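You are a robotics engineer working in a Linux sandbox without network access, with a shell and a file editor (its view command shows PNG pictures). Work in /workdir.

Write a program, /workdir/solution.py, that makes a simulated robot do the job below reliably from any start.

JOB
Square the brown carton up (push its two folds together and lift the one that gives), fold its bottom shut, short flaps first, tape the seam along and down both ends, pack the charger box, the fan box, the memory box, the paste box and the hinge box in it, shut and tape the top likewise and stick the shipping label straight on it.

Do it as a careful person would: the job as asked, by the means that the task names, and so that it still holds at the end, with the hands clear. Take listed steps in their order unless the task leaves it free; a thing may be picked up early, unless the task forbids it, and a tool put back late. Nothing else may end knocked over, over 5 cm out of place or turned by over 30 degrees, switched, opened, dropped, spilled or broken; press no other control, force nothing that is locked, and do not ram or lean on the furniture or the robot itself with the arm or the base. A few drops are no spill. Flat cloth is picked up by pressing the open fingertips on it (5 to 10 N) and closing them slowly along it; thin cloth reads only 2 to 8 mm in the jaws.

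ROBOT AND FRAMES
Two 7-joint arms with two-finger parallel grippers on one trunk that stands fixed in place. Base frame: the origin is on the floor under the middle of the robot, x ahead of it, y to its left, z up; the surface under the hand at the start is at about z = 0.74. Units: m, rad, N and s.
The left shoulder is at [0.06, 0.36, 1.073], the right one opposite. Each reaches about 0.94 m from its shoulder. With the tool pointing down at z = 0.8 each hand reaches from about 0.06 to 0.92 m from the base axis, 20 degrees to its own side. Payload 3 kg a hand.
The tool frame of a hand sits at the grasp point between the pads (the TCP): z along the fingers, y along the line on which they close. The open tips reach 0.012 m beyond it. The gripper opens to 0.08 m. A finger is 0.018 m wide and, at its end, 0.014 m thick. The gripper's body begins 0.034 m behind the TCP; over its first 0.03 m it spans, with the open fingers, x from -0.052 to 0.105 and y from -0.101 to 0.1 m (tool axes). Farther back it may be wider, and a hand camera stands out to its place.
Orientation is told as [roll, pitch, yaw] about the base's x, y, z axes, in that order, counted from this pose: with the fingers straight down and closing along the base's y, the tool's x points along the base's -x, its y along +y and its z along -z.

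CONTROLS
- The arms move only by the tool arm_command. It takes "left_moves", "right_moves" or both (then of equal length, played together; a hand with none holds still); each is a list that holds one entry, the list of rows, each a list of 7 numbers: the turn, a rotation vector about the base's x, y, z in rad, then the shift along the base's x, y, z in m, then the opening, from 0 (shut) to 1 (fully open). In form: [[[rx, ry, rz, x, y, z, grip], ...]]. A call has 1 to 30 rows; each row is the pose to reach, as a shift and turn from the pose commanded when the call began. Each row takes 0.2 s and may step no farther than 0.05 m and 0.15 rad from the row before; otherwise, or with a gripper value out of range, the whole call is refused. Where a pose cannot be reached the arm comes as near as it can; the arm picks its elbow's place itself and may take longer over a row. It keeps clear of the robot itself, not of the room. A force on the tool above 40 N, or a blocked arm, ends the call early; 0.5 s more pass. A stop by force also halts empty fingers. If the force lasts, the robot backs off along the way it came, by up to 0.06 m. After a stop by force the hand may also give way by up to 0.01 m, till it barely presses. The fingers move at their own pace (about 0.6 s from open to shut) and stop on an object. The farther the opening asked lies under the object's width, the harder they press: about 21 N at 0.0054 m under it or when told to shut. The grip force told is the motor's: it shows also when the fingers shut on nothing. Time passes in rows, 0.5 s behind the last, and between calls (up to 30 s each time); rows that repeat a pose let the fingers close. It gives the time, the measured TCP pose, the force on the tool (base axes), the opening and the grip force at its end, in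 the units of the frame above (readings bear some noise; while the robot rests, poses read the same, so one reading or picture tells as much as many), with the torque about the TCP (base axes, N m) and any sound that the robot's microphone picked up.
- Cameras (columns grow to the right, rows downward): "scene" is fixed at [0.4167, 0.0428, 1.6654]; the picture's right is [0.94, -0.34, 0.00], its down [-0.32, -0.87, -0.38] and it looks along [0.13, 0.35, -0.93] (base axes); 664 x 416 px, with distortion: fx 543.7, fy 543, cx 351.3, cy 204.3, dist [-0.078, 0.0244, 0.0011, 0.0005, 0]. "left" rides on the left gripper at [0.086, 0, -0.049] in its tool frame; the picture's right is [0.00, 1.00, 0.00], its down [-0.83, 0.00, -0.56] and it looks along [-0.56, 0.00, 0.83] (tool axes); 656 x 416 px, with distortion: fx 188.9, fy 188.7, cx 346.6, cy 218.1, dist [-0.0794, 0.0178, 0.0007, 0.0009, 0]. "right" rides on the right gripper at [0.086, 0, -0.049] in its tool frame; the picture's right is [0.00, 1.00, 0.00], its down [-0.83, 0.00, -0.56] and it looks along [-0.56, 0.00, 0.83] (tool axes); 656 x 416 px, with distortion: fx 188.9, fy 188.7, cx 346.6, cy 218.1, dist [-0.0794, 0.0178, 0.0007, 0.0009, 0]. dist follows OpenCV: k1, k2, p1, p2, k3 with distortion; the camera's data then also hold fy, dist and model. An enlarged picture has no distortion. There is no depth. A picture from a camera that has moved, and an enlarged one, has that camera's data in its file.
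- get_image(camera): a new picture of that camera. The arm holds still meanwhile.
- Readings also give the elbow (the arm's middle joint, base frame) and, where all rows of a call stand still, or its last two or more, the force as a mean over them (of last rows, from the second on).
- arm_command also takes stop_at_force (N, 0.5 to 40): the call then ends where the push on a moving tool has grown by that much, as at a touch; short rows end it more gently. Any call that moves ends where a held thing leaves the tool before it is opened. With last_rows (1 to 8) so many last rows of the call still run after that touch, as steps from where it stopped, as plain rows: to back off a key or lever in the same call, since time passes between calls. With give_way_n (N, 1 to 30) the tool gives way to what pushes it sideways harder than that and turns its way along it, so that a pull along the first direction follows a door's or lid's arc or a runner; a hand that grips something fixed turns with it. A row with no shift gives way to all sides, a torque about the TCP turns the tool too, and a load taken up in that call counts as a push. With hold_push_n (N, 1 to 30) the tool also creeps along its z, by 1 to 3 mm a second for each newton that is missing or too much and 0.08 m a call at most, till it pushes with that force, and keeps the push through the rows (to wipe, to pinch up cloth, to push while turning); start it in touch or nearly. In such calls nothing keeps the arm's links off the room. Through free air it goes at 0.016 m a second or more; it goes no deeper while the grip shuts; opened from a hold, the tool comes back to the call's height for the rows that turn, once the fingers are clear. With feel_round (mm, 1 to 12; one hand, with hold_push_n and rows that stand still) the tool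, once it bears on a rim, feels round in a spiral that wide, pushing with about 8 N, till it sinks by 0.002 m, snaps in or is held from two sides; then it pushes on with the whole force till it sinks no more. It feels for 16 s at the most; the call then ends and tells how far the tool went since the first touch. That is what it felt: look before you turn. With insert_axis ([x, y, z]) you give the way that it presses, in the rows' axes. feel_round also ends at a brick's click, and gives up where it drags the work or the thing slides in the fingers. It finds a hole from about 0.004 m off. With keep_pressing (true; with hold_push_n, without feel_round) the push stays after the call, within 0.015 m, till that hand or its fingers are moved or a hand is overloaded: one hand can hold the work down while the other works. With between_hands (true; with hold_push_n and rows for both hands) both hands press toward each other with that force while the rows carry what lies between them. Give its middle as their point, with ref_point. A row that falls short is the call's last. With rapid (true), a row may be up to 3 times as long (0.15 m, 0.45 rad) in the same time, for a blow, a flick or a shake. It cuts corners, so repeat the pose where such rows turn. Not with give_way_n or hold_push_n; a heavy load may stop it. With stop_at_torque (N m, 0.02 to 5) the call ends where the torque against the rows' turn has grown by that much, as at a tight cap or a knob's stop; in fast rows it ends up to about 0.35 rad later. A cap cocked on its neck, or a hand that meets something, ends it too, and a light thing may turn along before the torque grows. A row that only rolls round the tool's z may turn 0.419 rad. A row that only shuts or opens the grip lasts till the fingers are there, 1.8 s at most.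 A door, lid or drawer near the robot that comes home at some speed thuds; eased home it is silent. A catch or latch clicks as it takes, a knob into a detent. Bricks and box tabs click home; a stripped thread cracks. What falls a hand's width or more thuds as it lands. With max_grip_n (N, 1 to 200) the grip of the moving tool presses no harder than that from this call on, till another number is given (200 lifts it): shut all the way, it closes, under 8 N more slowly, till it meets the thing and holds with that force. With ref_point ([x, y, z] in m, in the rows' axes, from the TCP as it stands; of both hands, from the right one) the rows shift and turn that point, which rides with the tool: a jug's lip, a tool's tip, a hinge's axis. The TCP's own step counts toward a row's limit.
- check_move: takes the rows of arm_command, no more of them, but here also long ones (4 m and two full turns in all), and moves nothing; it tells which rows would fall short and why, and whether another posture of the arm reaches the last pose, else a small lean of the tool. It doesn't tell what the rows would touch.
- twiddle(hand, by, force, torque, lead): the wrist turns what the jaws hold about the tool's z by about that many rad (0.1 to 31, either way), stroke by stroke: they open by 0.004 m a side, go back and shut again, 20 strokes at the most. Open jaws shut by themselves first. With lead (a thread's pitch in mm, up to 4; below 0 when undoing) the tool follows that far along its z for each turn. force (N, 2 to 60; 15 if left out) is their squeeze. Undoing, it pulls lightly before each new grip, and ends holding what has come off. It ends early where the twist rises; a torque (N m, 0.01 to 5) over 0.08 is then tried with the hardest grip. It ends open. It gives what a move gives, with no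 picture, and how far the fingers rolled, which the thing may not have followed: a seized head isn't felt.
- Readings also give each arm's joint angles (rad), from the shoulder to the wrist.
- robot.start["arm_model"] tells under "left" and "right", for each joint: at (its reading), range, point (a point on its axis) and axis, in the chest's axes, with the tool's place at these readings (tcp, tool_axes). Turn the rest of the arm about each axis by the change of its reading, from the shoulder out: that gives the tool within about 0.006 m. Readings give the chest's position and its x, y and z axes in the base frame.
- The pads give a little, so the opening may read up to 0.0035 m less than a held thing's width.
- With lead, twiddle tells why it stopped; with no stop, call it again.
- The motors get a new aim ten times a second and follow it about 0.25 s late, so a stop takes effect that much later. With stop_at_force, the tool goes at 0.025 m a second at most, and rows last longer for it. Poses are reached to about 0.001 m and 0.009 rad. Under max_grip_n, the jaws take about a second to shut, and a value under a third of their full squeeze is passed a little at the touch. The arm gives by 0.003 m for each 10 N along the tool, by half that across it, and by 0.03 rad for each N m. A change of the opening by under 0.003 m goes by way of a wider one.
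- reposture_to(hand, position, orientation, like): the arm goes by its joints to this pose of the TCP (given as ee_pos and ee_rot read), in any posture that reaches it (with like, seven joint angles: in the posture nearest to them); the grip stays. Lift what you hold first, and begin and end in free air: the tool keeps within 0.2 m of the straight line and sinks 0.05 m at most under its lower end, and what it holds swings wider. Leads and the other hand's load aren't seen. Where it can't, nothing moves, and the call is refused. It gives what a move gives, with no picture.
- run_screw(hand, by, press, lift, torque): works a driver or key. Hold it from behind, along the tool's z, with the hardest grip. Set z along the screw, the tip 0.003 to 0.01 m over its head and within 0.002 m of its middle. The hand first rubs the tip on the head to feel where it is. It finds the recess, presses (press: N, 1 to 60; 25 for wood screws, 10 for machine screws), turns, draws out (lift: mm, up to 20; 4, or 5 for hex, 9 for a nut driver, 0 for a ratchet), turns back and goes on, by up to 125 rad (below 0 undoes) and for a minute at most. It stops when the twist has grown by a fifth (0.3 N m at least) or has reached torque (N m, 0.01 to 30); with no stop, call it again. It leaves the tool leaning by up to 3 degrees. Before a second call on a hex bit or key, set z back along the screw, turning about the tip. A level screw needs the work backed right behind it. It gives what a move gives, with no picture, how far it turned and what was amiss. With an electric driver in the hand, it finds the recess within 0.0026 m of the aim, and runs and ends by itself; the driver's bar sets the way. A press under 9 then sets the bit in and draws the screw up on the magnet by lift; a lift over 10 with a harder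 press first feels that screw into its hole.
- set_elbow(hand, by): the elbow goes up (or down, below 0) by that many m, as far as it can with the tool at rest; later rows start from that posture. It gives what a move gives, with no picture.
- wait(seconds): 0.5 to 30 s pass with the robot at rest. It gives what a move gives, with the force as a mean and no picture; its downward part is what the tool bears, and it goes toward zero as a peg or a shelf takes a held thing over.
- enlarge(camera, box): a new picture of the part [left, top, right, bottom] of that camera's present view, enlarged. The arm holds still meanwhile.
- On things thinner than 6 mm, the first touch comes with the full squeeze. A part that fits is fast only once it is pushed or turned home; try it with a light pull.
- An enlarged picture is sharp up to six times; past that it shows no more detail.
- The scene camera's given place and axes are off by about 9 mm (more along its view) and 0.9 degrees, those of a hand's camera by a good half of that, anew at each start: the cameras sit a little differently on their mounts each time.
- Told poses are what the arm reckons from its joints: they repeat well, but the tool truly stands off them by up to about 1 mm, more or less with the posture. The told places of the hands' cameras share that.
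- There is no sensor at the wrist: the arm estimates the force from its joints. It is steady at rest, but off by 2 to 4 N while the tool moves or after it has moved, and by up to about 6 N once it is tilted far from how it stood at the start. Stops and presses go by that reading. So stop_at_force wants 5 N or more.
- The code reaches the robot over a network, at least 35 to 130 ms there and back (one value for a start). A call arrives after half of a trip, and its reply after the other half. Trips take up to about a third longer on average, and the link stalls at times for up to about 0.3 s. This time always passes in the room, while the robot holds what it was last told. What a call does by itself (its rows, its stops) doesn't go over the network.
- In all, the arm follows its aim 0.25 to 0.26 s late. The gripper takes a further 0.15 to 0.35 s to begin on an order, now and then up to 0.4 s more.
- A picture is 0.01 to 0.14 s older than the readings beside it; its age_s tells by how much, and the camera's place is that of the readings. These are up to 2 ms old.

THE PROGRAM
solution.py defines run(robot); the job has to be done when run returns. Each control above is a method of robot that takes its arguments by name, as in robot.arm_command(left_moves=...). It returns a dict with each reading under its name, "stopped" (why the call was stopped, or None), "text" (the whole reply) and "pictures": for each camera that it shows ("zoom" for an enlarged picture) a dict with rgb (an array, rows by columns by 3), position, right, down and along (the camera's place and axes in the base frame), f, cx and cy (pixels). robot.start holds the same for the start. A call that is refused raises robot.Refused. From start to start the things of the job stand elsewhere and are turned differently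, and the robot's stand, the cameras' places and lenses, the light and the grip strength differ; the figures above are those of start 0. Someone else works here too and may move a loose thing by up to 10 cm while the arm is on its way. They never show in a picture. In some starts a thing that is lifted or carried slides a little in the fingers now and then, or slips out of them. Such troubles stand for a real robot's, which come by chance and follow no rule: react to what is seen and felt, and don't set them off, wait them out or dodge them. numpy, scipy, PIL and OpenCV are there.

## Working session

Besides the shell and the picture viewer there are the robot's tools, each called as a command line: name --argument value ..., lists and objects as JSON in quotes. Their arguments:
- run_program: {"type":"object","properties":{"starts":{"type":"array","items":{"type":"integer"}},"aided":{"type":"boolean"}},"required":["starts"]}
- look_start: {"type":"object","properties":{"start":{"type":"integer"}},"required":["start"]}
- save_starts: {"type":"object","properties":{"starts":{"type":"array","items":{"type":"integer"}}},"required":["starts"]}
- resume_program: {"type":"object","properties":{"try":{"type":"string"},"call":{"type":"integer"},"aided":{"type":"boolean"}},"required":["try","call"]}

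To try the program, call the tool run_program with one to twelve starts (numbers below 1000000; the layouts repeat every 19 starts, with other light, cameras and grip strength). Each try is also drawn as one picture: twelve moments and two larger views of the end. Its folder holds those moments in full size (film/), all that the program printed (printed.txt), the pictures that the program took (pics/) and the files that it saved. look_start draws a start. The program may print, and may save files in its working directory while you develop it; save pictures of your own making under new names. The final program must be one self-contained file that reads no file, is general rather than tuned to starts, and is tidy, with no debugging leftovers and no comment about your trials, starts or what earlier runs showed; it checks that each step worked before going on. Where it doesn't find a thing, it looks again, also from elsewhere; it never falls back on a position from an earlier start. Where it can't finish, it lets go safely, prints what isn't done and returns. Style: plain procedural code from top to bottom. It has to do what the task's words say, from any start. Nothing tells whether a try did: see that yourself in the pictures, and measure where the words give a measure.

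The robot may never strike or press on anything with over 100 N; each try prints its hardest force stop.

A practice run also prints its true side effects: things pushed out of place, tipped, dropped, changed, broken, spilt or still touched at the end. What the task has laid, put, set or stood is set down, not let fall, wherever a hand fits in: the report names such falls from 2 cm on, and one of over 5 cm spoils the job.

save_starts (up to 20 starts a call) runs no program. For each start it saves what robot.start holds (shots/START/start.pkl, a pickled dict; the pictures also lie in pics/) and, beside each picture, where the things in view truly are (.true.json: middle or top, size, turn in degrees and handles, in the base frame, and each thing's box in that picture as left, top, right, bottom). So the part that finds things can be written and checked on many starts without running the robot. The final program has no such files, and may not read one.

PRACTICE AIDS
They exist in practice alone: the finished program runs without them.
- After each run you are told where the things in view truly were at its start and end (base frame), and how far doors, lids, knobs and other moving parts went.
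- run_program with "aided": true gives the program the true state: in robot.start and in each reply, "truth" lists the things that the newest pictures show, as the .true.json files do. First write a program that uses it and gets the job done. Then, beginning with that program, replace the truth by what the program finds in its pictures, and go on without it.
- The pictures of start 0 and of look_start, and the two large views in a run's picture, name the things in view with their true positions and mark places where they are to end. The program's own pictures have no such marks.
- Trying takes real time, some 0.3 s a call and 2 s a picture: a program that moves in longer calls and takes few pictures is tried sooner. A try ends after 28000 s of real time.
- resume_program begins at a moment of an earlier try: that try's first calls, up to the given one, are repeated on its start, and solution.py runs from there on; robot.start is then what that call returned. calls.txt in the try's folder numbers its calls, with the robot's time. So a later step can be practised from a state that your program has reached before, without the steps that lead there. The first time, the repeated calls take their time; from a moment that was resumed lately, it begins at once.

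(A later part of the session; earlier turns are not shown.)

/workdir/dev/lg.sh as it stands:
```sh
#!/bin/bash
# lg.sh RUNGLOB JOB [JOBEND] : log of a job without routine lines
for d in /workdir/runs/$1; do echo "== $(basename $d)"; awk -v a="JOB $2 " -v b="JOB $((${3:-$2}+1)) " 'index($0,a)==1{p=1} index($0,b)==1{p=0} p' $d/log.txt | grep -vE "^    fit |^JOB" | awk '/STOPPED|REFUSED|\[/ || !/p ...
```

run_program --starts '[57,62,59,63,46,47,48,49,50,51]' --aided true

```text
start 57: the program ran to its end; ended at 961 s after 418 calls; force stops 0; side effects: none; picture: runs/059_start57/film.png
truly, at the start (base frame, m): brown carton middle [0.5, 0.331, 0.742], turned -86.0 degrees; charger box middle [0.693, 0.482, 0.755], turned -118.0 degrees; brown carton inside top [0.461, 0.328, 0.818], turned -86.0 degrees; fan box middle [0.666, 0.35, 0.751], turned -119.0 degrees; memory box middle [0.695, 0.254, 0.749], turned -87.0 degrees; paste box middle [0.771, 0.342, 0.752], turned 101.0 degrees; hinge box middle [0.692, 0.128, 0.752], turned -57.0 degrees; shipping label middle [0.421, 0.53, 0.815], turned -75.0 degrees; label feeder middle [0.446, 0.537, 0.777], turned -75.0 degrees; red tape gun middle [0.552, -0.061, 0.769], turned 10.0 degrees; brown carton left bottom flap middle [0.418, 0.361, 0.748], turned to 0.0 degrees (shut 90.0, open 0.0); brown carton back wall middle [0.51, 0.181, 0.751], turned to 178.0 degrees (shut 90.0, open 0.0); brown carton left wall middle [0.498, 0.366, 0.748], turned to 2.0 degrees (shut 90.0, open 0.0); brown carton back bottom flap middle [0.426, 0.176, 0.751], turned to 0.0 degrees (shut 90.0, open 0.0); brown carton front bottom flap middle [0.417, 0.325, 0.742], turned to 0.0 degrees (shut 90.0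, open 0.0); brown carton back top flap middle [0.594, 0.187, 0.751], turned to 0.0 degrees (shut 90.0, open 0.0)
truly, at the end (base frame, m): brown carton middle [0.473, 0.259, 0.787], turned 12.0 degrees; shipping label middle [0.483, 0.221, 0.835], turned -79.0 degrees; brown carton back top flap middle [0.497, 0.146, 0.833], turned to 90.3 degrees (shut 90.0, open 0.0); brown carton front top flap middle [0.481, 0.222, 0.833], turned to 90.3 degrees (shut 90.0, open 0.0); brown carton left top flap middle [0.417, 0.169, 0.829], turned to 90.0 degrees (shut 90.0, open 0.0); brown carton back wall middle [0.505, 0.109, 0.787], turned to 90.4 degrees (shut 90.0, open 0.0); brown carton right top flap middle [0.561, 0.199, 0.829], turned to 90.0 degrees (shut 90.0, open 0.0); label feeder middle [0.446, 0.537, 0.777], turned -75.0 degrees; red tape gun middle [0.553, -0.059, 0.769], turned 10.0 degrees; brown carton left wall middle [0.38, 0.162, 0.787], turned to 89.6 degrees (shut 90.0, open 0.0); brown carton right wall middle [0.599, 0.207, 0.787], turned to 89.6 degrees (shut 90.0, open 0.0)
truly, parts that move: brown carton left bottom flap turns from 90 (shut) to 0 (open) degrees: 0 at the start, 0 to 152.8 on the way, 89.7 at the end; brown carton back wall turns from 90 (shut) to 0 (open) degrees: 178 at the start, 45 to 178 on the way, 90.4 at the end; brown carton left wall turns from 90 (shut) to 0 (open) degrees: 2 at the start, 2 to 135 on the way, 89.6 at the end; brown carton back bottom flap turns from 90 (shut) to 0 (open) degrees: 0 at the start, -0.6 to 90.4 on the way, 90 at the end; brown carton front bottom flap turns from 90 (shut) to 0 (open) degrees: 0 at the start, -0.3 to 90.4 on the way, 90 at the end; brown carton back top flap turns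 from 90 (shut) to 0 (open) degrees: 0 at the start, -80.4 to 90.3 on the way, 90.3 at the end; brown carton left top flap turns from 90 (shut) to 0 (open) degrees: 0 at the start, -89.9 to 138.8 on the way, 90 at the end; brown carton front top flap turns from 90 (shut) to 0 (open) degrees: 0 at the start, -81.1 to 90.3 on the way, 90.3 at the end
Trouble in packing the hinge box: the hinge has moved.
The carton is packed, taped and labelled.

start 62: the program ran to its end; ended at 227 s after 98 calls; force stops 5, the hardest at 49 N; side effects: none; picture: runs/059_start62/film.png
truly, at the start (base frame, m): brown carton middle [0.365, 0.233, 0.742], turned -77.0 degrees; charger box middle [0.582, 0.419, 0.755], turned 109.0 degrees; brown carton inside top [0.326, 0.224, 0.818], turned -77.0 degrees; fan box middle [0.623, 0.301, 0.751], turned 170.0 degrees; memory box middle [0.551, 0.234, 0.749], turned -85.0 degrees; paste box middle [0.651, 0.159, 0.752], turned 90.0 degrees; hinge box middle [0.64, 0.059, 0.752], turned 50.0 degrees; shipping label middle [0.411, 0.455, 0.815], turned -92.0 degrees; label feeder middle [0.437, 0.454, 0.777], turned -92.0 degrees; carton leaflet middle [0.809, 0.157, 0.873], turned -90.0 degrees; brown carton left wall middle [0.357, 0.267, 0.748], turned to 2.0 degrees (shut 90.0, open 0.0); brown carton left top flap middle [0.435, 0.284, 0.748], turned to 0.0 degrees (shut 90.0, open 0.0); brown carton back top flap middle [0.479, 0.105, 0.751], turned to 0.0 degrees (shut 90.0, open 0.0); brown carton left bottom flap middle [0.279, 0.249, 0.748], turned to 0.0 degrees (shut 90.0, open 0.0); red tape gun middle [0.452, -0.111, 0.769], turned 10.0 degrees; brown carton front top flap middle [0.446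, 0.251, 0.742], turned to 0.0 degrees (shut 90.0, open 0.0)
truly, at the end (base frame, m): brown carton middle [0.291, 0.088, 0.861], turned -91.0 degrees; charger box middle [0.582, 0.419, 0.755], turned 109.0 degrees; brown carton inside top [0.368, 0.087, 0.901], turned -91.0 degrees; fan box middle [0.623, 0.301, 0.751], turned 170.0 degrees; memory box middle [0.551, 0.234, 0.749], turned -85.0 degrees; paste box middle [0.651, 0.159, 0.752], turned 90.0 degrees; hinge box middle [0.64, 0.059, 0.752], turned 50.0 degrees; shipping label middle [0.411, 0.455, 0.815], turned -92.0 degrees; brown carton front bottom flap middle [0.29, 0.088, 0.945], turned to -1.5 degrees (shut 90.0, open 0.0); brown carton left bottom flap middle [0.357, 0.157, 0.941], turned to 1.2 degrees (shut 90.0, open 0.0); brown carton back bottom flap middle [0.403, 0.004, 0.942], turned to 23.6 degrees (shut 90.0, open 0.0); brown carton right bottom flap middle [0.348, -0.071, 0.941], turned to -10.7 degrees (shut 90.0, open 0.0); brown carton left wall middle [0.358, 0.158, 0.861], turned to 56.7 degrees (shut 90.0, open 0.0); brown carton back wall middle [0.418, 0.004, 0.861], turned to 123.3 degrees (shut 90.0, open 0.0); brown carton right wall middle [0.352, -0.065, 0.861], turned to 56.7 degrees (shut 90.0, open 0.0); brown carton front top flap middle [0.29, 0.088, 0.778], turned to -0.3 degrees (shut 90.0, open 0.0)
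truly, parts that move: brown carton left wall turns from 90 (shut) to 0 (open) degrees: 2 at the start, 2 to 82.4 on the way, 56.7 at the end; brown carton left top flap turns from 90 (shut) to 0 (open) degrees: 0 at the start, -0.3 to 0.7 on the way, -0.2 at the end; brown carton back top flap turns from 90 (shut) to 0 (open) degrees: 0 at the start, 0 to 5 on the way, 5 at the end; brown carton left bottom flap turns from 90 (shut) to 0 (open) degrees: 0 at the start, 0 to 1.3 on the way, 1.2 at the end; brown carton front top flap turns from 90 (shut) to 0 (open) degrees: 0 at the start, -0.3 to 2.1 on the way, -0.3 at the end; brown carton right wall turns from 90 (shut) to 0 (open) degrees: 2 at the start, 2 to 82.4 on the way, 56.7 at the end; brown carton front bottom flap turns from 90 (shut) to 0 (open) degrees: 0 at the start, -6.6 to 1 on the way, -1.5 at the end; brown carton back wall turns from 90 (shut) to 0 (open) degrees: 178 at the start, 97.6 to 178 on the way, 123.3 at the end
Trouble in squaring the carton up: stopped in row 28 (left hand): the arm was blocked (forearm on something outside); the commanded pose is now the measured one.
Trouble in squaring the carton up: stopped (right hand): the force on the tool passed its limit at 43 N (the readings are from after the stop); the commanded pose is now the measured one.
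Trouble in squaring the carton up: stopped (right hand): the force on the tool passed its limit at 40 N (the readings are from after the stop); the commanded pose is now the measured one.
Trouble in squaring the carton up: stopped (right hand): the force on the tool passed its limit at 49 N (the readings are from after the stop); the commanded pose is now the measured one.
Trouble in squaring the carton up: stopped (right hand): the force on the tool passed its limit at 40 N (the readings are from after the stop); the commanded pose is now the measured one.
Trouble in squaring the carton up: stopped (right hand): the force on the tool passed its limit at 40 N (the readings are from after the stop); the commanded pose is now the measured one.
Not done: squaring the carton up, folding the bottom, taping the bottom, turning the carton over, packing the memory box, packing the paste box, packing the charger box, packing the fan box, packing the hinge box, folding the top, taping the top, sticking the label on, pressing the label down.

start 59: the program ran to its end; ended at 955 s after 407 calls; force stops 0; side effects: none; picture: runs/059_start59/film.png
truly, at the start (base frame, m): charger box middle [0.722, 0.459, 0.755], turned 0.0 degrees; brown carton inside top [0.498, 0.205, 0.818], turned -106.0 degrees; fan box middle [0.756, 0.161, 0.751], turned -39.0 degrees; memory box middle [0.677, 0.375, 0.749], turned 98.0 degrees; paste box middle [0.766, 0.035, 0.752], turned -91.0 degrees; hinge box middle [0.678, -0.002, 0.752], turned -13.0 degrees; shipping label middle [0.487, 0.436, 0.815], turned -115.0 degrees; brown carton back top flap middle [0.574, 0.026, 0.751], turned to 0.0 degrees (shut 90.0, open 0.0); red tape gun middle [0.552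, -0.161, 0.769], turned 10.0 degrees; brown carton back wall middle [0.494, 0.05, 0.751], turned to 178.0 degrees (shut 90.0, open 0.0); label feeder middle [0.51, 0.424, 0.777], turned -115.0 degrees; brown carton front top flap middle [0.617, 0.17, 0.742], turned to 0.0 degrees (shut 90.0, open 0.0); brown carton back bottom flap middle [0.413, 0.074, 0.751], turned to 0.0 degrees (shut 90.0, open 0.0); brown carton left top flap middle [0.623, 0.205, 0.748], turned to 0.0 degrees (shut 90.0, open 0.0); brown carton left wall middle [0.546, 0.227, 0.748], turned to 2.0 degrees (shut 90.0, open 0.0); brown carton left bottom flap middle [0.47, 0.25, 0.748], turned to 0.0 degrees (shut 90.0, open 0.0)
truly, at the end (base frame, m): brown carton middle [0.49, 0.168, 0.787], turned 11.0 degrees; shipping label middle [0.498, 0.128, 0.835], turned -78.0 degrees; brown carton back top flap middle [0.514, 0.055, 0.833], turned to 90.2 degrees (shut 90.0, open 0.0); brown carton left top flap middle [0.433, 0.079, 0.829], turned to 90.0 degrees (shut 90.0, open 0.0); brown carton front top flap middle [0.497, 0.131, 0.833], turned to 90.3 degrees (shut 90.0, open 0.0); brown carton back wall middle [0.522, 0.018, 0.787], turned to 90.6 degrees (shut 90.0, open 0.0); brown carton right top flap middle [0.578, 0.107, 0.829], turned to 90.0 degrees (shut 90.0, open 0.0); label feeder middle [0.51, 0.424, 0.777], turned -115.0 degrees; red tape gun middle [0.551, -0.159, 0.769], turned 10.0 degrees; brown carton left wall middle [0.396, 0.071, 0.787], turned to 89.4 degrees (shut 90.0, open 0.0)
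truly, parts that move: brown carton back top flap turns from 90 (shut) to 0 (open) degrees: 0 at the start, -80.8 to 90.3 on the way, 90.2 at the end; brown carton back wall turns from 90 (shut) to 0 (open) degrees: 178 at the start, 45 to 178 on the way, 90.6 at the end; brown carton front top flap turns from 90 (shut) to 0 (open) degrees: 0 at the start, -80.3 to 90.3 on the way, 90.3 at the end; brown carton back bottom flap turns from 90 (shut) to 0 (open) degrees: 0 at the start, -0.2 to 90.3 on the way, 90 at the end; brown carton left top flap turns from 90 (shut) to 0 (open) degrees: 0 at the start, -90.4 to 139 on the way, 90 at the end; brown carton left wall turns from 90 (shut) to 0 (open) degrees: 2 at the start, 2 to 135 on the way, 89.4 at the end; brown carton left bottom flap turns from 90 (shut) to 0 (open) degrees: 0 at the start, 0 to 141.9 on the way, 89.7 at the end; brown carton front bottom flap turns from 90 (shut) to 0 (open) degrees: 0 at the start, -0.1 to 90.3 on the way, 90 at the end
The carton is packed, taped and labelled.

start 63: the program ran to its end; ended at 929 s after 398 calls; force stops 0; side effects: none; picture: runs/059_start63/film.png
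truly, at the start (base frame, m): charger box middle [0.683, 0.391, 0.755], turned 0.0 degrees; brown carton inside top [0.476, 0.176, 0.818], turned -111.0 degrees; fan box middle [0.726, 0.243, 0.751], turned -53.0 degrees; memory box middle [0.694, 0.128, 0.749], turned -86.0 degrees; paste box middle [0.756, 0.124, 0.752], turned -90.0 degrees; hinge box middle [0.661, 0.012, 0.752], turned -23.0 degrees; shipping label middle [0.45, 0.432, 0.815], turned -99.0 degrees; brown carton back top flap middle [0.537, -0.008, 0.751], turned to 0.0 degrees (shut 90.0, open 0.0); label feeder middle [0.475, 0.428, 0.777], turned -99.0 degrees; red tape gun middle [0.552, -0.161, 0.769], turned 10.0 degrees; brown carton back wall middle [0.459, 0.022, 0.751], turned to 178.0 degrees (shut 90.0, open 0.0); brown carton back bottom flap middle [0.381, 0.052, 0.751], turned to 0.0 degrees (shut 90.0, open 0.0); brown carton left bottom flap middle [0.451, 0.223, 0.748], turned to 0.0 degrees (shut 90.0, open 0.0); brown carton front bottom flap middle [0.435, 0.192, 0.742], turned to 0.0 degrees (shut 90.0, open 0.0); brown carton front top flap middle [0.591, 0.131, 0.742], turned to 0.0 degrees (shut 90.0, open 0.0); brown carton left wall middle [0.526, 0.194, 0.748], turned to 2.0 degrees (shut 90.0, open 0.0)
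truly, at the end (base frame, m): brown carton middle [0.472, 0.181, 0.787], turned 11.0 degrees; shipping label middle [0.488, 0.144, 0.835], turned -79.0 degrees; brown carton back top flap middle [0.494, 0.068, 0.833], turned to 90.2 degrees (shut 90.0, open 0.0); brown carton front top flap middle [0.479, 0.144, 0.833], turned to 90.3 degrees (shut 90.0, open 0.0); brown carton left top flap middle [0.414, 0.092, 0.829], turned to 90.0 degrees (shut 90.0, open 0.0); brown carton back wall middle [0.501, 0.031, 0.787], turned to 90.0 degrees (shut 90.0, open 0.0); label feeder middle [0.475, 0.428, 0.777], turned -99.0 degrees; brown carton right top flap middle [0.559, 0.12, 0.829], turned to 90.0 degrees (shut 90.0, open 0.0); red tape gun middle [0.552, -0.162, 0.769], turned 10.0 degrees; brown carton left wall middle [0.377, 0.084, 0.787], turned to 90.0 degrees (shut 90.0, open 0.0); brown carton right wall middle [0.596, 0.128, 0.787], turned to 90.0 degrees (shut 90.0, open 0.0)
truly, parts that move: brown carton back top flap turns from 90 (shut) to 0 (open) degrees: 0 at the start, -80.4 to 90.3 on the way, 90.2 at the end; brown carton back wall turns from 90 (shut) to 0 (open) degrees: 178 at the start, 45 to 178 on the way, 90 at the end; brown carton back bottom flap turns from 90 (shut) to 0 (open) degrees: 0 at the start, -0.3 to 90.3 on the way, 90 at the end; brown carton left bottom flap turns from 90 (shut) to 0 (open) degrees: 0 at the start, 0 to 149.6 on the way, 89.7 at the end; brown carton front bottom flap turns from 90 (shut) to 0 (open) degrees: 0 at the start, -0.3 to 90.3 on the way, 90 at the end; brown carton front top flap turns from 90 (shut) to 0 (open) degrees: 0 at the start, -81.1 to 90.3 on the way, 90.3 at the end; brown carton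 left wall turns from 90 (shut) to 0 (open) degrees: 2 at the start, 2 to 135 on the way, 90 at the end; brown carton left top flap turns from 90 (shut) to 0 (open) degrees: 0 at the start, -89.9 to 138.9 on the way, 90 at the end
The carton is packed, taped and labelled.

start 46: the program ran to its end; ended at 943 s after 407 calls; force stops 0; side effects: none; picture: runs/059_start46/film.png
truly, at the start (base frame, m): brown carton middle [0.487, 0.204, 0.742], turned -96.0 degrees; charger box middle [0.661, 0.237, 0.755], turned 88.0 degrees; brown carton inside top [0.448, 0.208, 0.818], turned -96.0 degrees; fan box middle [0.733, 0.195, 0.751], turned -175.0 degrees; memory box middle [0.712, 0.11, 0.749], turned -15.0 degrees; paste box middle [0.711, 0.033, 0.752], turned 3.0 degrees; hinge box middle [0.71, -0.023, 0.752], turned -13.0 degrees; shipping label middle [0.551, 0.442, 0.815], turned -103.0 degrees; brown carton back top flap middle [0.555, 0.046, 0.751], turned to 0.0 degrees (shut 90.0, open 0.0); brown carton right top flap middle [0.547, 0.011, 0.744], turned to -0.0 degrees (shut 90.0, open 0.0); label feeder middle [0.576, 0.436, 0.777], turned -103.0 degrees; red tape gun middle [0.552, -0.161, 0.769], turned 10.0 degrees; brown carton back wall middle [0.472, 0.054, 0.751], turned to 178.0 degrees (shut 90.0, open 0.0); brown carton right wall middle [0.468, 0.019, 0.744], turned to 2.0 degrees (shut 90.0, open 0.0); brown carton front top flap middle [0.571, 0.195, 0.742], turned to 0.0 degrees (shut 90.0, open 0.0); brown carton back bottom flap middle [0.388, 0.063, 0.751], turned to 0.0 degrees (shut 90.0, open 0.0)
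truly, at the end (base frame, m): brown carton middle [0.474, 0.186, 0.787], turned 12.0 degrees; shipping label middle [0.483, 0.15, 0.835], turned -77.0 degrees; brown carton front top flap middle [0.482, 0.149, 0.833], turned to 90.3 degrees (shut 90.0, open 0.0); brown carton back top flap middle [0.5, 0.074, 0.833], turned to 90.3 degrees (shut 90.0, open 0.0); brown carton right top flap middle [0.563, 0.127, 0.829], turned to 90.0 degrees (shut 90.0, open 0.0); brown carton left top flap middle [0.419, 0.096, 0.829], turned to 90.0 degrees (shut 90.0, open 0.0); brown carton back wall middle [0.508, 0.036, 0.787], turned to 90.5 degrees (shut 90.0, open 0.0); red tape gun middle [0.554, -0.159, 0.769], turned 10.0 degrees; label feeder middle [0.576, 0.436, 0.777], turned -103.0 degrees; brown carton left wall middle [0.382, 0.087, 0.787], turned to 89.5 degrees (shut 90.0, open 0.0)
truly, parts that move: brown carton back top flap turns from 90 (shut) to 0 (open) degrees: 0 at the start, -81.3 to 90.3 on the way, 90.3 at the end; brown carton right top flap turns from 90 (shut) to 0 (open) degrees: -0 at the start, -90.1 to 146.3 on the way, 90 at the end; brown carton back wall turns from 90 (shut) to 0 (open) degrees: 178 at the start, 45 to 178 on the way, 90.5 at the end; brown carton right wall turns from 90 (shut) to 0 (open) degrees: 2 at the start, 2 to 135 on the way, 89.5 at the end; brown carton front top flap turns from 90 (shut) to 0 (open) degrees: 0 at the start, -80.8 to 90.3 on the way, 90.3 at the end; brown carton back bottom flap turns from 90 (shut) to 0 (open) degrees: 0 at the start, -0.2 to 90.4 on the way, 90 at the end; brown carton left wall turns from 90 (shut) to 0 (open) degrees: 2 at the start, 2 to 135 on the way, 89.5 at the end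; brown carton left bottom flap turns from 90 (shut) to 0 (open) degrees: 0 at the start, 0 to 145.5 on the way, 89.7 at the end
The carton is packed, taped and labelled.

start 47: the program ran to its end; ended at 918 s after 390 calls; force stops 0; side effects: none; picture: runs/059_start47/film.png
truly, at the start (base frame, m): charger box middle [0.69, 0.435, 0.755], turned -115.0 degrees; brown carton inside top [0.484, 0.294, 0.818], turned -102.0 degrees; fan box middle [0.716, 0.255, 0.751], turned -127.0 degrees; memory box middle [0.684, 0.166, 0.749], turned 9.0 degrees; paste box middle [0.692, 0.085, 0.752], turned -24.0 degrees; hinge box middle [0.741, 0.016, 0.752], turned 1.0 degrees; shipping label middle [0.541, 0.493, 0.815], turned -96.0 degrees; brown carton left bottom flap middle [0.452, 0.337, 0.748], turned to 0.0 degrees (shut 90.0, open 0.0); label feeder middle [0.566, 0.491, 0.777], turned -96.0 degrees; brown carton front bottom flap middle [0.441, 0.303, 0.742], turned to 0.0 degrees (shut 90.0, open 0.0); brown carton left wall middle [0.53, 0.32, 0.748], turned to 2.0 degrees (shut 90.0, open 0.0); brown carton right top flap middle [0.562, 0.088, 0.744], turned to -0.0 degrees (shut 90.0, open 0.0); brown carton back top flap middle [0.574, 0.121, 0.751], turned to 0.0 degrees (shut 90.0, open 0.0); red tape gun middle [0.552, -0.111, 0.769], turned 10.0 degrees; brown carton right wall middle [0.484, 0.104, 0.744], turned to 2.0 degrees (shut 90.0, open 0.0); brown carton back wall middle [0.492, 0.139, 0.751], turned to 178.0 degrees (shut 90.0, open 0.0)
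truly, at the end (base frame, m): brown carton middle [0.467, 0.233, 0.787], turned 12.0 degrees; shipping label middle [0.478, 0.196, 0.835], turned -77.0 degrees; brown carton back top flap middle [0.493, 0.121, 0.833], turned to 90.3 degrees (shut 90.0, open 0.0); brown carton left top flap middle [0.412, 0.143, 0.829], turned to 90.0 degrees (shut 90.0, open 0.0); brown carton front top flap middle [0.475, 0.196, 0.833], turned to 90.3 degrees (shut 90.0, open 0.0); brown carton back wall middle [0.502, 0.084, 0.787], turned to 90.7 degrees (shut 90.0, open 0.0); brown carton right top flap middle [0.556, 0.174, 0.829], turned to 90.0 degrees (shut 90.0, open 0.0); label feeder middle [0.566, 0.491, 0.777], turned -96.0 degrees; red tape gun middle [0.553, -0.108, 0.769], turned 10.0 degrees; brown carton left wall middle [0.375, 0.134, 0.787], turned to 89.3 degrees (shut 90.0, open 0.0); brown carton right wall middle [0.593, 0.183, 0.787], turned to 89.3 degrees (shut 90.0, open 0.0)
truly, parts that move: brown carton left bottom flap turns from 90 (shut) to 0 (open) degrees: 0 at the start, 0 to 148.2 on the way, 89.7 at the end; brown carton front bottom flap turns from 90 (shut) to 0 (open) degrees: 0 at the start, -0.2 to 90.3 on the way, 90 at the end; brown carton left wall turns from 90 (shut) to 0 (open) degrees: 2 at the start, 2 to 135 on the way, 89.3 at the end; brown carton right top flap turns from 90 (shut) to 0 (open) degrees: -0 at the start, -90 to 146.4 on the way, 90 at the end; brown carton back top flap turns from 90 (shut) to 0 (open) degrees: 0 at the start, -80.4 to 90.3 on the way, 90.3 at the end; brown carton right wall turns from 90 (shut) to 0 (open) degrees: 2 at the start, 2 to 135 on the way, 89.3 at the end; brown carton back wall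 turns from 90 (shut) to 0 (open) degrees: 178 at the start, 45 to 178 on the way, 90.7 at the end; brown carton left top flap turns from 90 (shut) to 0 (open) degrees: 0 at the start, -90.1 to 139 on the way, 90 at the end
The carton is packed, taped and labelled.

start 48: the program ran to its end; ended at 951 s after 430 calls; force stops 0; side effects: none; picture: runs/059_start48/film.png
truly, at the start (base frame, m): brown carton middle [0.47, 0.203, 0.742], turned -75.0 degrees; charger box middle [0.746, 0.383, 0.755], turned 171.0 degrees; brown carton inside top [0.432, 0.193, 0.818], turned -75.0 degrees; fan box middle [0.692, 0.241, 0.751], turned -162.0 degrees; memory box middle [0.726, 0.135, 0.749], turned -178.0 degrees; paste box middle [0.654, 0.109, 0.752], turned -91.0 degrees; hinge box middle [0.761, 0.04, 0.752], turned 13.0 degrees; shipping label middle [0.438, 0.447, 0.815], turned -86.0 degrees; label feeder middle [0.464, 0.449, 0.777], turned -86.0 degrees; brown carton left top flap middle [0.538, 0.258, 0.748], turned to 0.0 degrees (shut 90.0, open 0.0); brown carton left wall middle [0.461, 0.237, 0.748], turned to 2.0 degrees (shut 90.0, open 0.0); red tape gun middle [0.552, -0.161, 0.769], turned 10.0 degrees; brown carton front top flap middle [0.551, 0.225, 0.742], turned to 0.0 degrees (shut 90.0, open 0.0); brown carton back top flap middle [0.59, 0.08, 0.751], turned to 0.0 degrees (shut 90.0, open 0.0); brown carton back wall middle [0.509, 0.058, 0.751], turned to 178.0 degrees (shut 90.0, open 0.0); brown carton left bottom flap middle [0.383, 0.216, 0.748], turned to 0.0 degrees (shut 90.0, open 0.0)
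truly, at the end (base frame, m): brown carton middle [0.472, 0.195, 0.787], turned 12.0 degrees; shipping label middle [0.48, 0.158, 0.835], turned -78.0 degrees; brown carton front top flap middle [0.48, 0.158, 0.833], turned to 90.3 degrees (shut 90.0, open 0.0); brown carton back top flap middle [0.496, 0.082, 0.833], turned to 90.2 degrees (shut 90.0, open 0.0); brown carton right top flap middle [0.56, 0.135, 0.829], turned to 90.0 degrees (shut 90.0, open 0.0); brown carton left top flap middle [0.416, 0.105, 0.829], turned to 90.0 degrees (shut 90.0, open 0.0); brown carton back wall middle [0.504, 0.045, 0.787], turned to 90.3 degrees (shut 90.0, open 0.0); label feeder middle [0.464, 0.449, 0.777], turned -86.0 degrees; red tape gun middle [0.555, -0.168, 0.769], turned 11.0 degrees; brown carton right wall middle [0.597, 0.143, 0.787], turned to 89.7 degrees (shut 90.0, open 0.0); brown carton left wall middle [0.378, 0.097, 0.787], turned to 89.7 degrees (shut 90.0, open 0.0)
truly, parts that move: brown carton left top flap turns from 90 (shut) to 0 (open) degrees: 0 at the start, -90.3 to 138.9 on the way, 90 at the end; brown carton left wall turns from 90 (shut) to 0 (open) degrees: 2 at the start, 2 to 135 on the way, 89.7 at the end; brown carton front top flap turns from 90 (shut) to 0 (open) degrees: 0 at the start, -80.8 to 90.3 on the way, 90.3 at the end; brown carton back top flap turns from 90 (shut) to 0 (open) degrees: 0 at the start, -80.8 to 90.3 on the way, 90.2 at the end; brown carton back wall turns from 90 (shut) to 0 (open) degrees: 178 at the start, 45 to 178 on the way, 90.3 at the end; brown carton left bottom flap turns from 90 (shut) to 0 (open) degrees: 0 at the start, 0 to 146.4 on the way, 89.7 at the end; brown carton front bottom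 flap turns from 90 (shut) to 0 (open) degrees: 0 at the start, -0.3 to 90.3 on the way, 90 at the end; brown carton back bottom flap turns from 90 (shut) to 0 (open) degrees: 0 at the start, -0.3 to 90.3 on the way, 90 at the end
Trouble in packing the paste box: the paste has moved.
Trouble in packing the paste box: stopped (left hand): the held thing left the tool; the commanded pose is now the measured one.
The carton is packed, taped and labelled.

start 49: the program ran to its end; ended at 940 s after 405 calls; force stops 0; side effects: none; picture: runs/059_start49/film.png
truly, at the start (base frame, m): charger box middle [0.74, 0.43, 0.755], turned -105.0 degrees; brown carton inside top [0.481, 0.251, 0.818], turned -94.0 degrees; fan box middle [0.718, 0.297, 0.751], turned -64.0 degrees; memory box middle [0.769, 0.174, 0.749], turned -79.0 degrees; paste box middle [0.736, 0.086, 0.752], turned 26.0 degrees; hinge box middle [0.716, 0.016, 0.752], turned -9.0 degrees; shipping label middle [0.587, 0.506, 0.815], turned -104.0 degrees; red tape gun middle [0.602, -0.111, 0.769], turned 10.0 degrees; brown carton right wall middle [0.507, 0.063, 0.744], turned to 2.0 degrees (shut 90.0, open 0.0); brown carton back wall middle [0.51, 0.098, 0.751], turned to 178.0 degrees (shut 90.0, open 0.0); brown carton right top flap middle [0.587, 0.058, 0.744], turned to -0.0 degrees (shut 90.0, open 0.0); brown carton back top flap middle [0.593, 0.092, 0.751], turned to 0.0 degrees (shut 90.0, open 0.0); brown carton left bottom flap middle [0.443, 0.288, 0.748], turned to 0.0 degrees (shut 90.0, open 0.0); brown carton right bottom flap middle [0.428, 0.069, 0.744], turned to -0.0 degrees (shut 90.0, open 0.0); brown carton back bottom flap middle [0.426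, 0.104, 0.751], turned to 0.0 degrees (shut 90.0, open 0.0); brown carton front bottom flap middle [0.437, 0.254, 0.742], turned to 0.0 degrees (shut 90.0, open 0.0)
truly, at the end (base frame, m): brown carton middle [0.5, 0.176, 0.787], turned 12.0 degrees; shipping label middle [0.509, 0.138, 0.835], turned -77.0 degrees; brown carton back top flap middle [0.525, 0.063, 0.833], turned to 90.2 degrees (shut 90.0, open 0.0); brown carton front top flap middle [0.508, 0.139, 0.833], turned to 90.3 degrees (shut 90.0, open 0.0); brown carton left top flap middle [0.445, 0.085, 0.829], turned to 90.0 degrees (shut 90.0, open 0.0); brown carton back wall middle [0.533, 0.026, 0.787], turned to 90.0 degrees (shut 90.0, open 0.0); brown carton right top flap middle [0.588, 0.117, 0.829], turned to 90.0 degrees (shut 90.0, open 0.0); red tape gun middle [0.603, -0.112, 0.769], turned 10.0 degrees; brown carton left wall middle [0.407, 0.077, 0.787], turned to 90.0 degrees (shut 90.0, open 0.0); label feeder middle [0.613, 0.499, 0.777], turned -104.0 degrees; brown carton right wall middle [0.626, 0.125, 0.787], turned to 90.0 degrees (shut 90.0, open 0.0); red plug middle [0.628, -0.261, 0.745], turned -90.0 degrees
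truly, parts that move: brown carton right wall turns from 90 (shut) to 0 (open) degrees: 2 at the start, 2 to 135 on the way, 90 at the end; brown carton back wall turns from 90 (shut) to 0 (open) degrees: 178 at the start, 45 to 178 on the way, 90 at the end; brown carton right top flap turns from 90 (shut) to 0 (open) degrees: -0 at the start, -89.8 to 146.4 on the way, 90 at the end; brown carton back top flap turns from 90 (shut) to 0 (open) degrees: 0 at the start, -81 to 90.3 on the way, 90.2 at the end; brown carton left bottom flap turns from 90 (shut) to 0 (open) degrees: 0 at the start, 0 to 145 on the way, 89.7 at the end; brown carton right bottom flap turns from 90 (shut) to 0 (open) degrees: -0 at the start, -0 to 147.7 on the way, 89.7 at the end; brown carton back bottom flap turns from 90 (shut) to 0 (open) degrees: 0 at the start, -0.4 to 90.3 on the way, 90 at the end; brown carton front bottom flap turns from 90 (shut) to 0 (open) degrees: 0 at the start, -0.5 to 90.3 on the way, 90 at the end
The carton is packed, taped and labelled.

start 50: the program ran to its end; ended at 1261 s after 576 calls; force stops 0; side effects: none; picture: runs/059_start50/film.png
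truly, at the start (base frame, m): brown carton middle [0.43, 0.241, 0.742], turned -92.0 degrees; charger box middle [0.645, 0.482, 0.755], turned -15.0 degrees; brown carton inside top [0.39, 0.243, 0.818], turned -92.0 degrees; fan box middle [0.632, 0.368, 0.751], turned -165.0 degrees; memory box middle [0.61, 0.126, 0.749], turned 101.0 degrees; paste box middle [0.637, 0.253, 0.752], turned 35.0 degrees; hinge box middle [0.709, 0.04, 0.752], turned 34.0 degrees; shipping label middle [0.426, 0.458, 0.815], turned -84.0 degrees; red tape gun middle [0.502, -0.111, 0.769], turned 10.0 degrees; brown carton back top flap middle [0.508, 0.088, 0.751], turned to 0.0 degrees (shut 90.0, open 0.0); label feeder middle [0.452, 0.461, 0.777], turned -84.0 degrees; brown carton back wall middle [0.424, 0.091, 0.751], turned to 178.0 degrees (shut 90.0, open 0.0); brown carton front top flap middle [0.513, 0.238, 0.742], turned to 0.0 degrees (shut 90.0, open 0.0); brown carton right bottom flap middle [0.343, 0.059, 0.744], turned to -0.0 degrees (shut 90.0, open 0.0); brown carton back bottom flap middle [0.34, 0.095, 0.751], turned to 0.0 degrees (shut 90.0, open 0.0); brown carton left top flap middle [0.511, 0.273, 0.748], turned to 0.0 degrees (shut 90.0, open 0.0)
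truly, at the end (base frame, m): brown carton middle [0.465, 0.21, 0.787], turned 12.0 degrees; memory box middle [0.544, 0.161, 0.756], turned 109.0 degrees; hinge box middle [0.486, 0.136, 0.807], turned -79.0 degrees; shipping label middle [0.426, 0.458, 0.815], turned -84.0 degrees; red tape gun middle [0.511, -0.202, 0.786], turned 0.0 degrees; red lead middle [0.419, -0.293, 0.743]; red plug middle [0.528, -0.261, 0.745], turned -90.0 degrees; brown carton back top flap middle [0.49, 0.089, 0.856], turned to 53.0 degrees (shut 90.0, open 0.0); red plug middle [0.528, -0.323, 0.745], turned -90.0 degrees; yellow plug middle [0.529, -0.385, 0.746], turned -90.0 degrees; brown carton back wall middle [0.496, 0.059, 0.787], turned to 90.1 degrees (shut 90.0, open 0.0); yellow lead middle [0.419, -0.416, 0.743]; brown carton left top flap middle [0.408, 0.119, 0.831], turned to 87.2 degrees (shut 90.0, open 0.0); yellow plug middle [0.529, -0.447, 0.746], turned -90.0 degrees; brown carton left wall middle [0.371, 0.112, 0.787], turned to 89.9 degrees (shut 90.0, open 0.0); brown carton front top flap middle [0.471, 0.18, 0.856], turned to 52.9 degrees (shut 90.0, open 0.0)
truly, parts that move: brown carton back top flap turns from 90 (shut) to 0 (open) degrees: 0 at the start, -81.2 to 90.3 on the way, 53 at the end; brown carton back wall turns from 90 (shut) to 0 (open) degrees: 178 at the start, 45 to 178 on the way, 90.1 at the end; brown carton front top flap turns from 90 (shut) to 0 (open) degrees: 0 at the start, -81.2 to 90.3 on the way, 52.9 at the end; brown carton right bottom flap turns from 90 (shut) to 0 (open) degrees: -0 at the start, -0 to 146.5 on the way, 89.7 at the end; brown carton back bottom flap turns from 90 (shut) to 0 (open) degrees: 0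 at the start, -0.3 to 90.3 on the way, 90 at the end; brown carton left top flap turns from 90 (shut) to 0 (open) degrees: 0 at the start, -90.5 to 138.8 on the way, 87.2 at the end; brown carton left wall turns from 90 (shut) to 0 (open) degrees: 2 at the start, 2 to 135 on the way, 89.9 at the end; brown carton left bottom flap turns from 90 (shut) to 0 (open) degrees: 0 at the start, 0 to 148.1 on the way, 89.7 at the end
Trouble in packing the charger box: the charger has moved.
Trouble in packing the hinge box: stopped in row 7 (left hand): the held thing left the tool; the commanded pose is now the measured one.
Trouble in taping the top: stopped in row 9 (right hand): the held thing left the tool; the commanded pose is now the measured one.
The left hand could not get clear: stopped in row 1 (right hand): the held thing left the tool; the commanded pose is now the measured one
Trouble in taping the top: stopped in row 8 (left hand): the held thing left the tool; the commanded pose is now the measured one.
Trouble in taping the top: the gun has moved.
Trouble in taping the top: the gun has moved.
Trouble in taping the top: the gun has moved.
Trouble in taping the top: the gun has moved.
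Not done: taping the top, sticking the label on, pressing the label down.

start 51: the program ran to its end; ended at 935 s after 407 calls; force stops 0; side effects: none; picture: runs/059_start51/film.png
truly, at the start (base frame, m): brown carton middle [0.477, 0.163, 0.742], turned -69.0 degrees; charger box middle [0.714, 0.407, 0.755], turned -72.0 degrees; brown carton inside top [0.44, 0.149, 0.818], turned -69.0 degrees; fan box middle [0.739, 0.223, 0.751], turned -98.0 degrees; memory box middle [0.667, 0.14, 0.749], turned -83.0 degrees; paste box middle [0.739, 0.103, 0.752], turned -70.0 degrees; hinge box middle [0.735, -0.014, 0.752], turned 29.0 degrees; shipping label middle [0.48, 0.459, 0.815], turned -92.0 degrees; label feeder middle [0.506, 0.458, 0.777], turned -92.0 degrees; brown carton back top flap middle [0.609, 0.054, 0.751], turned to 0.0 degrees (shut 90.0, open 0.0); brown carton back wall middle [0.531, 0.024, 0.751], turned to 178.0 degrees (shut 90.0, open 0.0); red tape gun middle [0.552, -0.161, 0.769], turned 10.0 degrees; brown carton left wall middle [0.464, 0.196, 0.748], turned to 2.0 degrees (shut 90.0, open 0.0); brown carton back bottom flap middle [0.453, -0.007, 0.751], turned to 0.0 degrees (shut 90.0, open 0.0); brown carton left top flap middle [0.538, 0.225, 0.748], turned to 0.0 degrees (shut 90.0, open 0.0); brown carton left bottom flap middle [0.389, 0.167, 0.748], turned to 0.0 degrees (shut 90.0, open 0.0)
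truly, at the end (base frame, m): brown carton middle [0.461, 0.163, 0.787], turned 15.0 degrees; shipping label middle [0.473, 0.127, 0.835], turned -74.0 degrees; brown carton back top flap middle [0.493, 0.051, 0.833], turned to 90.3 degrees (shut 90.0, open 0.0); brown carton left top flap middle [0.411, 0.069, 0.829], turned to 90.0 degrees (shut 90.0, open 0.0); brown carton front top flap middle [0.471, 0.126, 0.833], turned to 90.3 degrees (shut 90.0, open 0.0); brown carton back wall middle [0.503, 0.015, 0.787], turned to 90.5 degrees (shut 90.0, open 0.0); brown carton right top flap middle [0.553, 0.108, 0.829], turned to 90.0 degrees (shut 90.0, open 0.0); red tape gun middle [0.555, -0.156, 0.769], turned 10.0 degrees; label feeder middle [0.506, 0.458, 0.777], turned -92.0 degrees; brown carton left wall middle [0.374, 0.059, 0.787], turned to 89.5 degrees (shut 90.0, open 0.0)
truly, parts that move: brown carton back top flap turns from 90 (shut) to 0 (open) degrees: 0 at the start, -81.3 to 90.3 on the way, 90.3 at the end; brown carton back wall turns from 90 (shut) to 0 (open) degrees: 178 at the start, 45 to 178 on the way, 90.5 at the end; brown carton left wall turns from 90 (shut) to 0 (open) degrees: 2 at the start, 2 to 135 on the way, 89.5 at the end; brown carton back bottom flap turns from 90 (shut) to 0 (open) degrees: 0 at the start, -0.3 to 90.4 on the way, 90 at the end; brown carton left top flap turns from 90 (shut) to 0 (open) degrees: 0 at the start, -90.9 to 139.1 on the way, 90 at the end; brown carton left bottom flap turns from 90 (shut) to 0 (open) degrees: 0 at the start, 0 to 144.5 on the way, 89.7 at the end; brown carton front top flap turns from 90 (shut) to 0 (open) degrees: 0 at the start, -81.2 to 90.3 on the way, 90.3 at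 the end; brown carton front bottom flap turns from 90 (shut) to 0 (open) degrees: 0 at the start, -0.4 to 90.4 on the way, 90 at the end
Trouble in packing the hinge box: the fingers meet something at the hinge box.
The carton is packed, taped and labelled.
```

```bash
cd /workdir; W=200 N=70 dev/lg.sh '059_start62' 1
```

```text
== 059_start62
    plan_squaring ['(0.3600,0.1520,0.0)', {1: -1, -1: 1}] 
#22 t58 rp draw_flat:9<square_up:3 l q(0.1,-0.2,0.1,2.7,0.5,0.8,-0.0) dq0.03
#23 t60 rp draw_flat:9<square_up:3 r q(0.9,0.2,0.0,2.3,0.1,0.6,0.1) dq0.02
    locate True flat (0.3831,0.1556,12.2) ERR(1,-4) -0.8  
#27 t66 mv draw_flat:16 |l e(-1,0,0) F(0,0,-1) o0.0 |r e(0,-1,0) F(0,1,-1) o0.0
    locate True flat (0.3607,0.1555,2.6) ERR(0,-1) 0.6  
#33 t77 rp stand_up:3<square_up:3 l q(0.6,-0.3,-0.6,2.5,-0.5,1.5,-1.0) dq0.04
#34 t79 rp stand_up:3<square_up:3 l q(1.2,0.2,-1.1,2.5,-0.5,1.5,-0.3) dq0.05
#35 t81 rp stand_up:3<square_up:3 l q(1.8,0.6,-1.7,2.7,0.0,1.4,0.3) dq0.02
#36 t83 rp stand_up:3<square_up:3 l q(2.3,1.1,-2.1,3.0,1.1,1.2,0.9) dq0.06
#37 t85 rp stand_up:3<square_up:3 r q(0.8,-0.2,0.0,2.7,0.1,0.6,-0.9) dq0.02
#39 t93 mv stand_up:4 |l e(-1,4,0) F(0,11,-1) o3.1 |r e(0,-3,1) F(2,-11,2) o5.0
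#40 t100 mv stand_up:8 |l e(1,0,0) F(1,3,-1) o3.1 |r e(1,-1,0) F(0,-2,-1) o5.0
#41 t106 mv stand_up:8 |l e(-3,7,12) F(2,4,-2) o3.1 |r e(-1,-13,10) F(2,0,-2) o5.0 STOPPED stopped in row 28 (left hand): the arm was blocked (forearm on something outside); the commanded pose is now 
TROUBLE follow<follow<stand_up stopped in row 28 (left hand): the arm was blocked (forearm on something outside); the commanded pose is now the measured one
#45 t108 wait let_go:2 |l F(1,4,-2) o3.1 |r F(2,-1,-2) o5.0
#46 t110 mv let_go:8 |l F(1,3,-2) o18.9
#47 t112 mv let_go:9 |l e(0,0,-1) F(2,4,-2) o18.9
#48 t113 mv let_go:8 |r F(3,-1,-2) o20.8
#49 t115 mv let_go:9 |r F(2,0,-2) o21.1
    plan_squaring ['(0.3600,0.1520,0.0)', {1: -1, -1: 1}] 
#50 t131 rp draw_flat:9<square_up:3 l q(0.2,-0.2,0.0,2.7,0.4,0.9,-0.1) dq0.03
#51 t133 rp draw_flat:9<square_up:3 r q(0.7,-0.0,0.1,2.5,0.4,0.9,-0.0) dq0.37 STOPPED stopped (right hand): the force on the tool passed its limit at 43 N 
TROUBLE require<travel<prepare<draw_flat stopped (right hand): the force on the tool passed its limit at 43 N (the readings are from after the stop); the commanded pose is now the measured on
#55 t135 wait let_go:2 |l F(0,1,1) o18.9 |r e(1,1,0) F(0,2,3) o20.5
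#56 t137 mv let_go:8 |l F(0,1,1) o35.0
#57 t139 mv let_go:9 |l e(-1,0,0) F(0,0,-1) o35.0
#58 t141 mv let_go:8 |r e(1,1,2) F(2,0,4) o36.3
#59 t144 mv let_go:9 |r e(-1,-2,-2) F(1,0,-2) o36.9
    plan_squaring ['(0.3600,0.1520,0.0)', {1: -1, -1: 1}] 
#60 t155 rp draw_flat:9<square_up:3 l q(0.2,-0.2,0.0,2.7,0.4,0.9,-0.1) dq0.01
#61 t157 rp draw_flat:9<square_up:3 r q(0.8,0.0,0.1,2.4,0.1,0.7,0.3) dq0.17 STOPPED stopped (right hand): the force on the tool passed its limit at 40 N 
TROUBLE require<travel<prepare<draw_flat stopped (right hand): the force on the tool passed its limit at 40 N (the readings are from after the stop); the commanded pose is now the measured on
#65 t159 wait let_go:2 |l F(0,3,0) o35.0 |r F(1,1,2) o36.9
#66 t160 mv let_go:8 |l F(0,2,0) o51.2
#67 t163 mv let_go:9 |l F(0,1,-1) o51.2
#68 t164 mv let_go:8 |r F(2,0,2) o52.7
#69 t166 mv let_go:9 |r e(0,0,-1) F(0,0,0) o52.7
    plan_squaring ['(0.3600,0.1520,0.0)', {1: -1, -1: 1}] 
#70 t176 rp draw_flat:9<square_up:3 l q(0.2,-0.2,0.0,2.7,0.4,0.9,-0.1) dq0.00
#71 t178 rp draw_flat:9<square_up:3 r q(0.9,0.1,0.1,2.4,0.1,0.7,0.3) dq0.12 STOPPED stopped (right hand): the force on the tool passed its limit at 49 N 
TROUBLE require<travel<prepare<draw_flat stopped (right hand): the force on the tool passed its limit at 49 N (the readings are from after the stop); the commanded pose is now the measured on
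#75 t180 wait let_go:2 |l F(0,1,0) o51.2 |r F(1,0,3) o52.7
#76 t181 mv let_go:8 |l F(0,1,0) o67.0
#77 t184 mv let_go:9 |l F(0,1,-1) o67.0
#78 t185 mv let_go:8 |r e(0,-1,0) F(2,-2,4) o67.9
#79 t187 mv let_go:9 |r e(0,-1,-1) F(1,1,-3) o68.8
    plan_squaring ['(0.3600,0.1520,0.0)', {1: -1, -1: 1}] 
#80 t200 rp draw_flat:9<square_up:3 r q(0.8,0.1,0.2,2.4,0.0,0.7,0.3) dq0.15 STOPPED stopped (right hand): the force on the tool passed its limit at 40 N 
TROUBLE require<travel<prepare<draw_flat stopped (right hand): the force on the tool passed its limit at 40 N (the readings are from after the stop); the commanded pose is now the measured on
#84 t201 wait let_go:2 |l F(0,0,0) o67.0 |r F(1,-1,5) o66.7
#85 t203 mv let_go:8 |l F(0,-1,0) o80.0
#86 t204 mv let_go:9 |l F(0,-1,0) o80.0
#87 t206 mv let_go:8 |r e(0,0,1) F(3,1,0) o79.4
#88 t208 mv let_go:9 |r e(0,0,-2) F(2,0,-1) o79.7
    plan_squaring ['(0.3600,0.1520,0.0)', {1: -1, -1: 1}] 
#89 t220 rp draw_flat:9<square_up:3 r q(0.8,0.1,0.2,2.4,0.0,0.7,0.3) dq0.18 STOPPED stopped (right hand): the force on the tool passed its limit at 40 N 
TROUBLE require<travel<prepare<draw_flat stopped (right hand): the force on the tool passed its limit at 40 N (the readings are from after the stop); the commanded pose is now the measured on
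#93 t222 wait let_go:2 |l F(-1,2,0) o80.0 |r F(1,1,1) o79.7
#94 t223 mv let_go:8 |l F(0,2,0) o80.0
#95 t223 mv let_go:9 |l F(0,1,0) o80.0
#96 t224 mv let_go:8 |r F(1,1,1) o79.7
#97 t226 mv let_go:9 |r F(2,0,-1) o79.7
    END 1 bbf=24 bw=123 fbf=-2 ftf=-0 lbf=1 lw=57 rbf=-11 rw=57
RETURNED job 1
```

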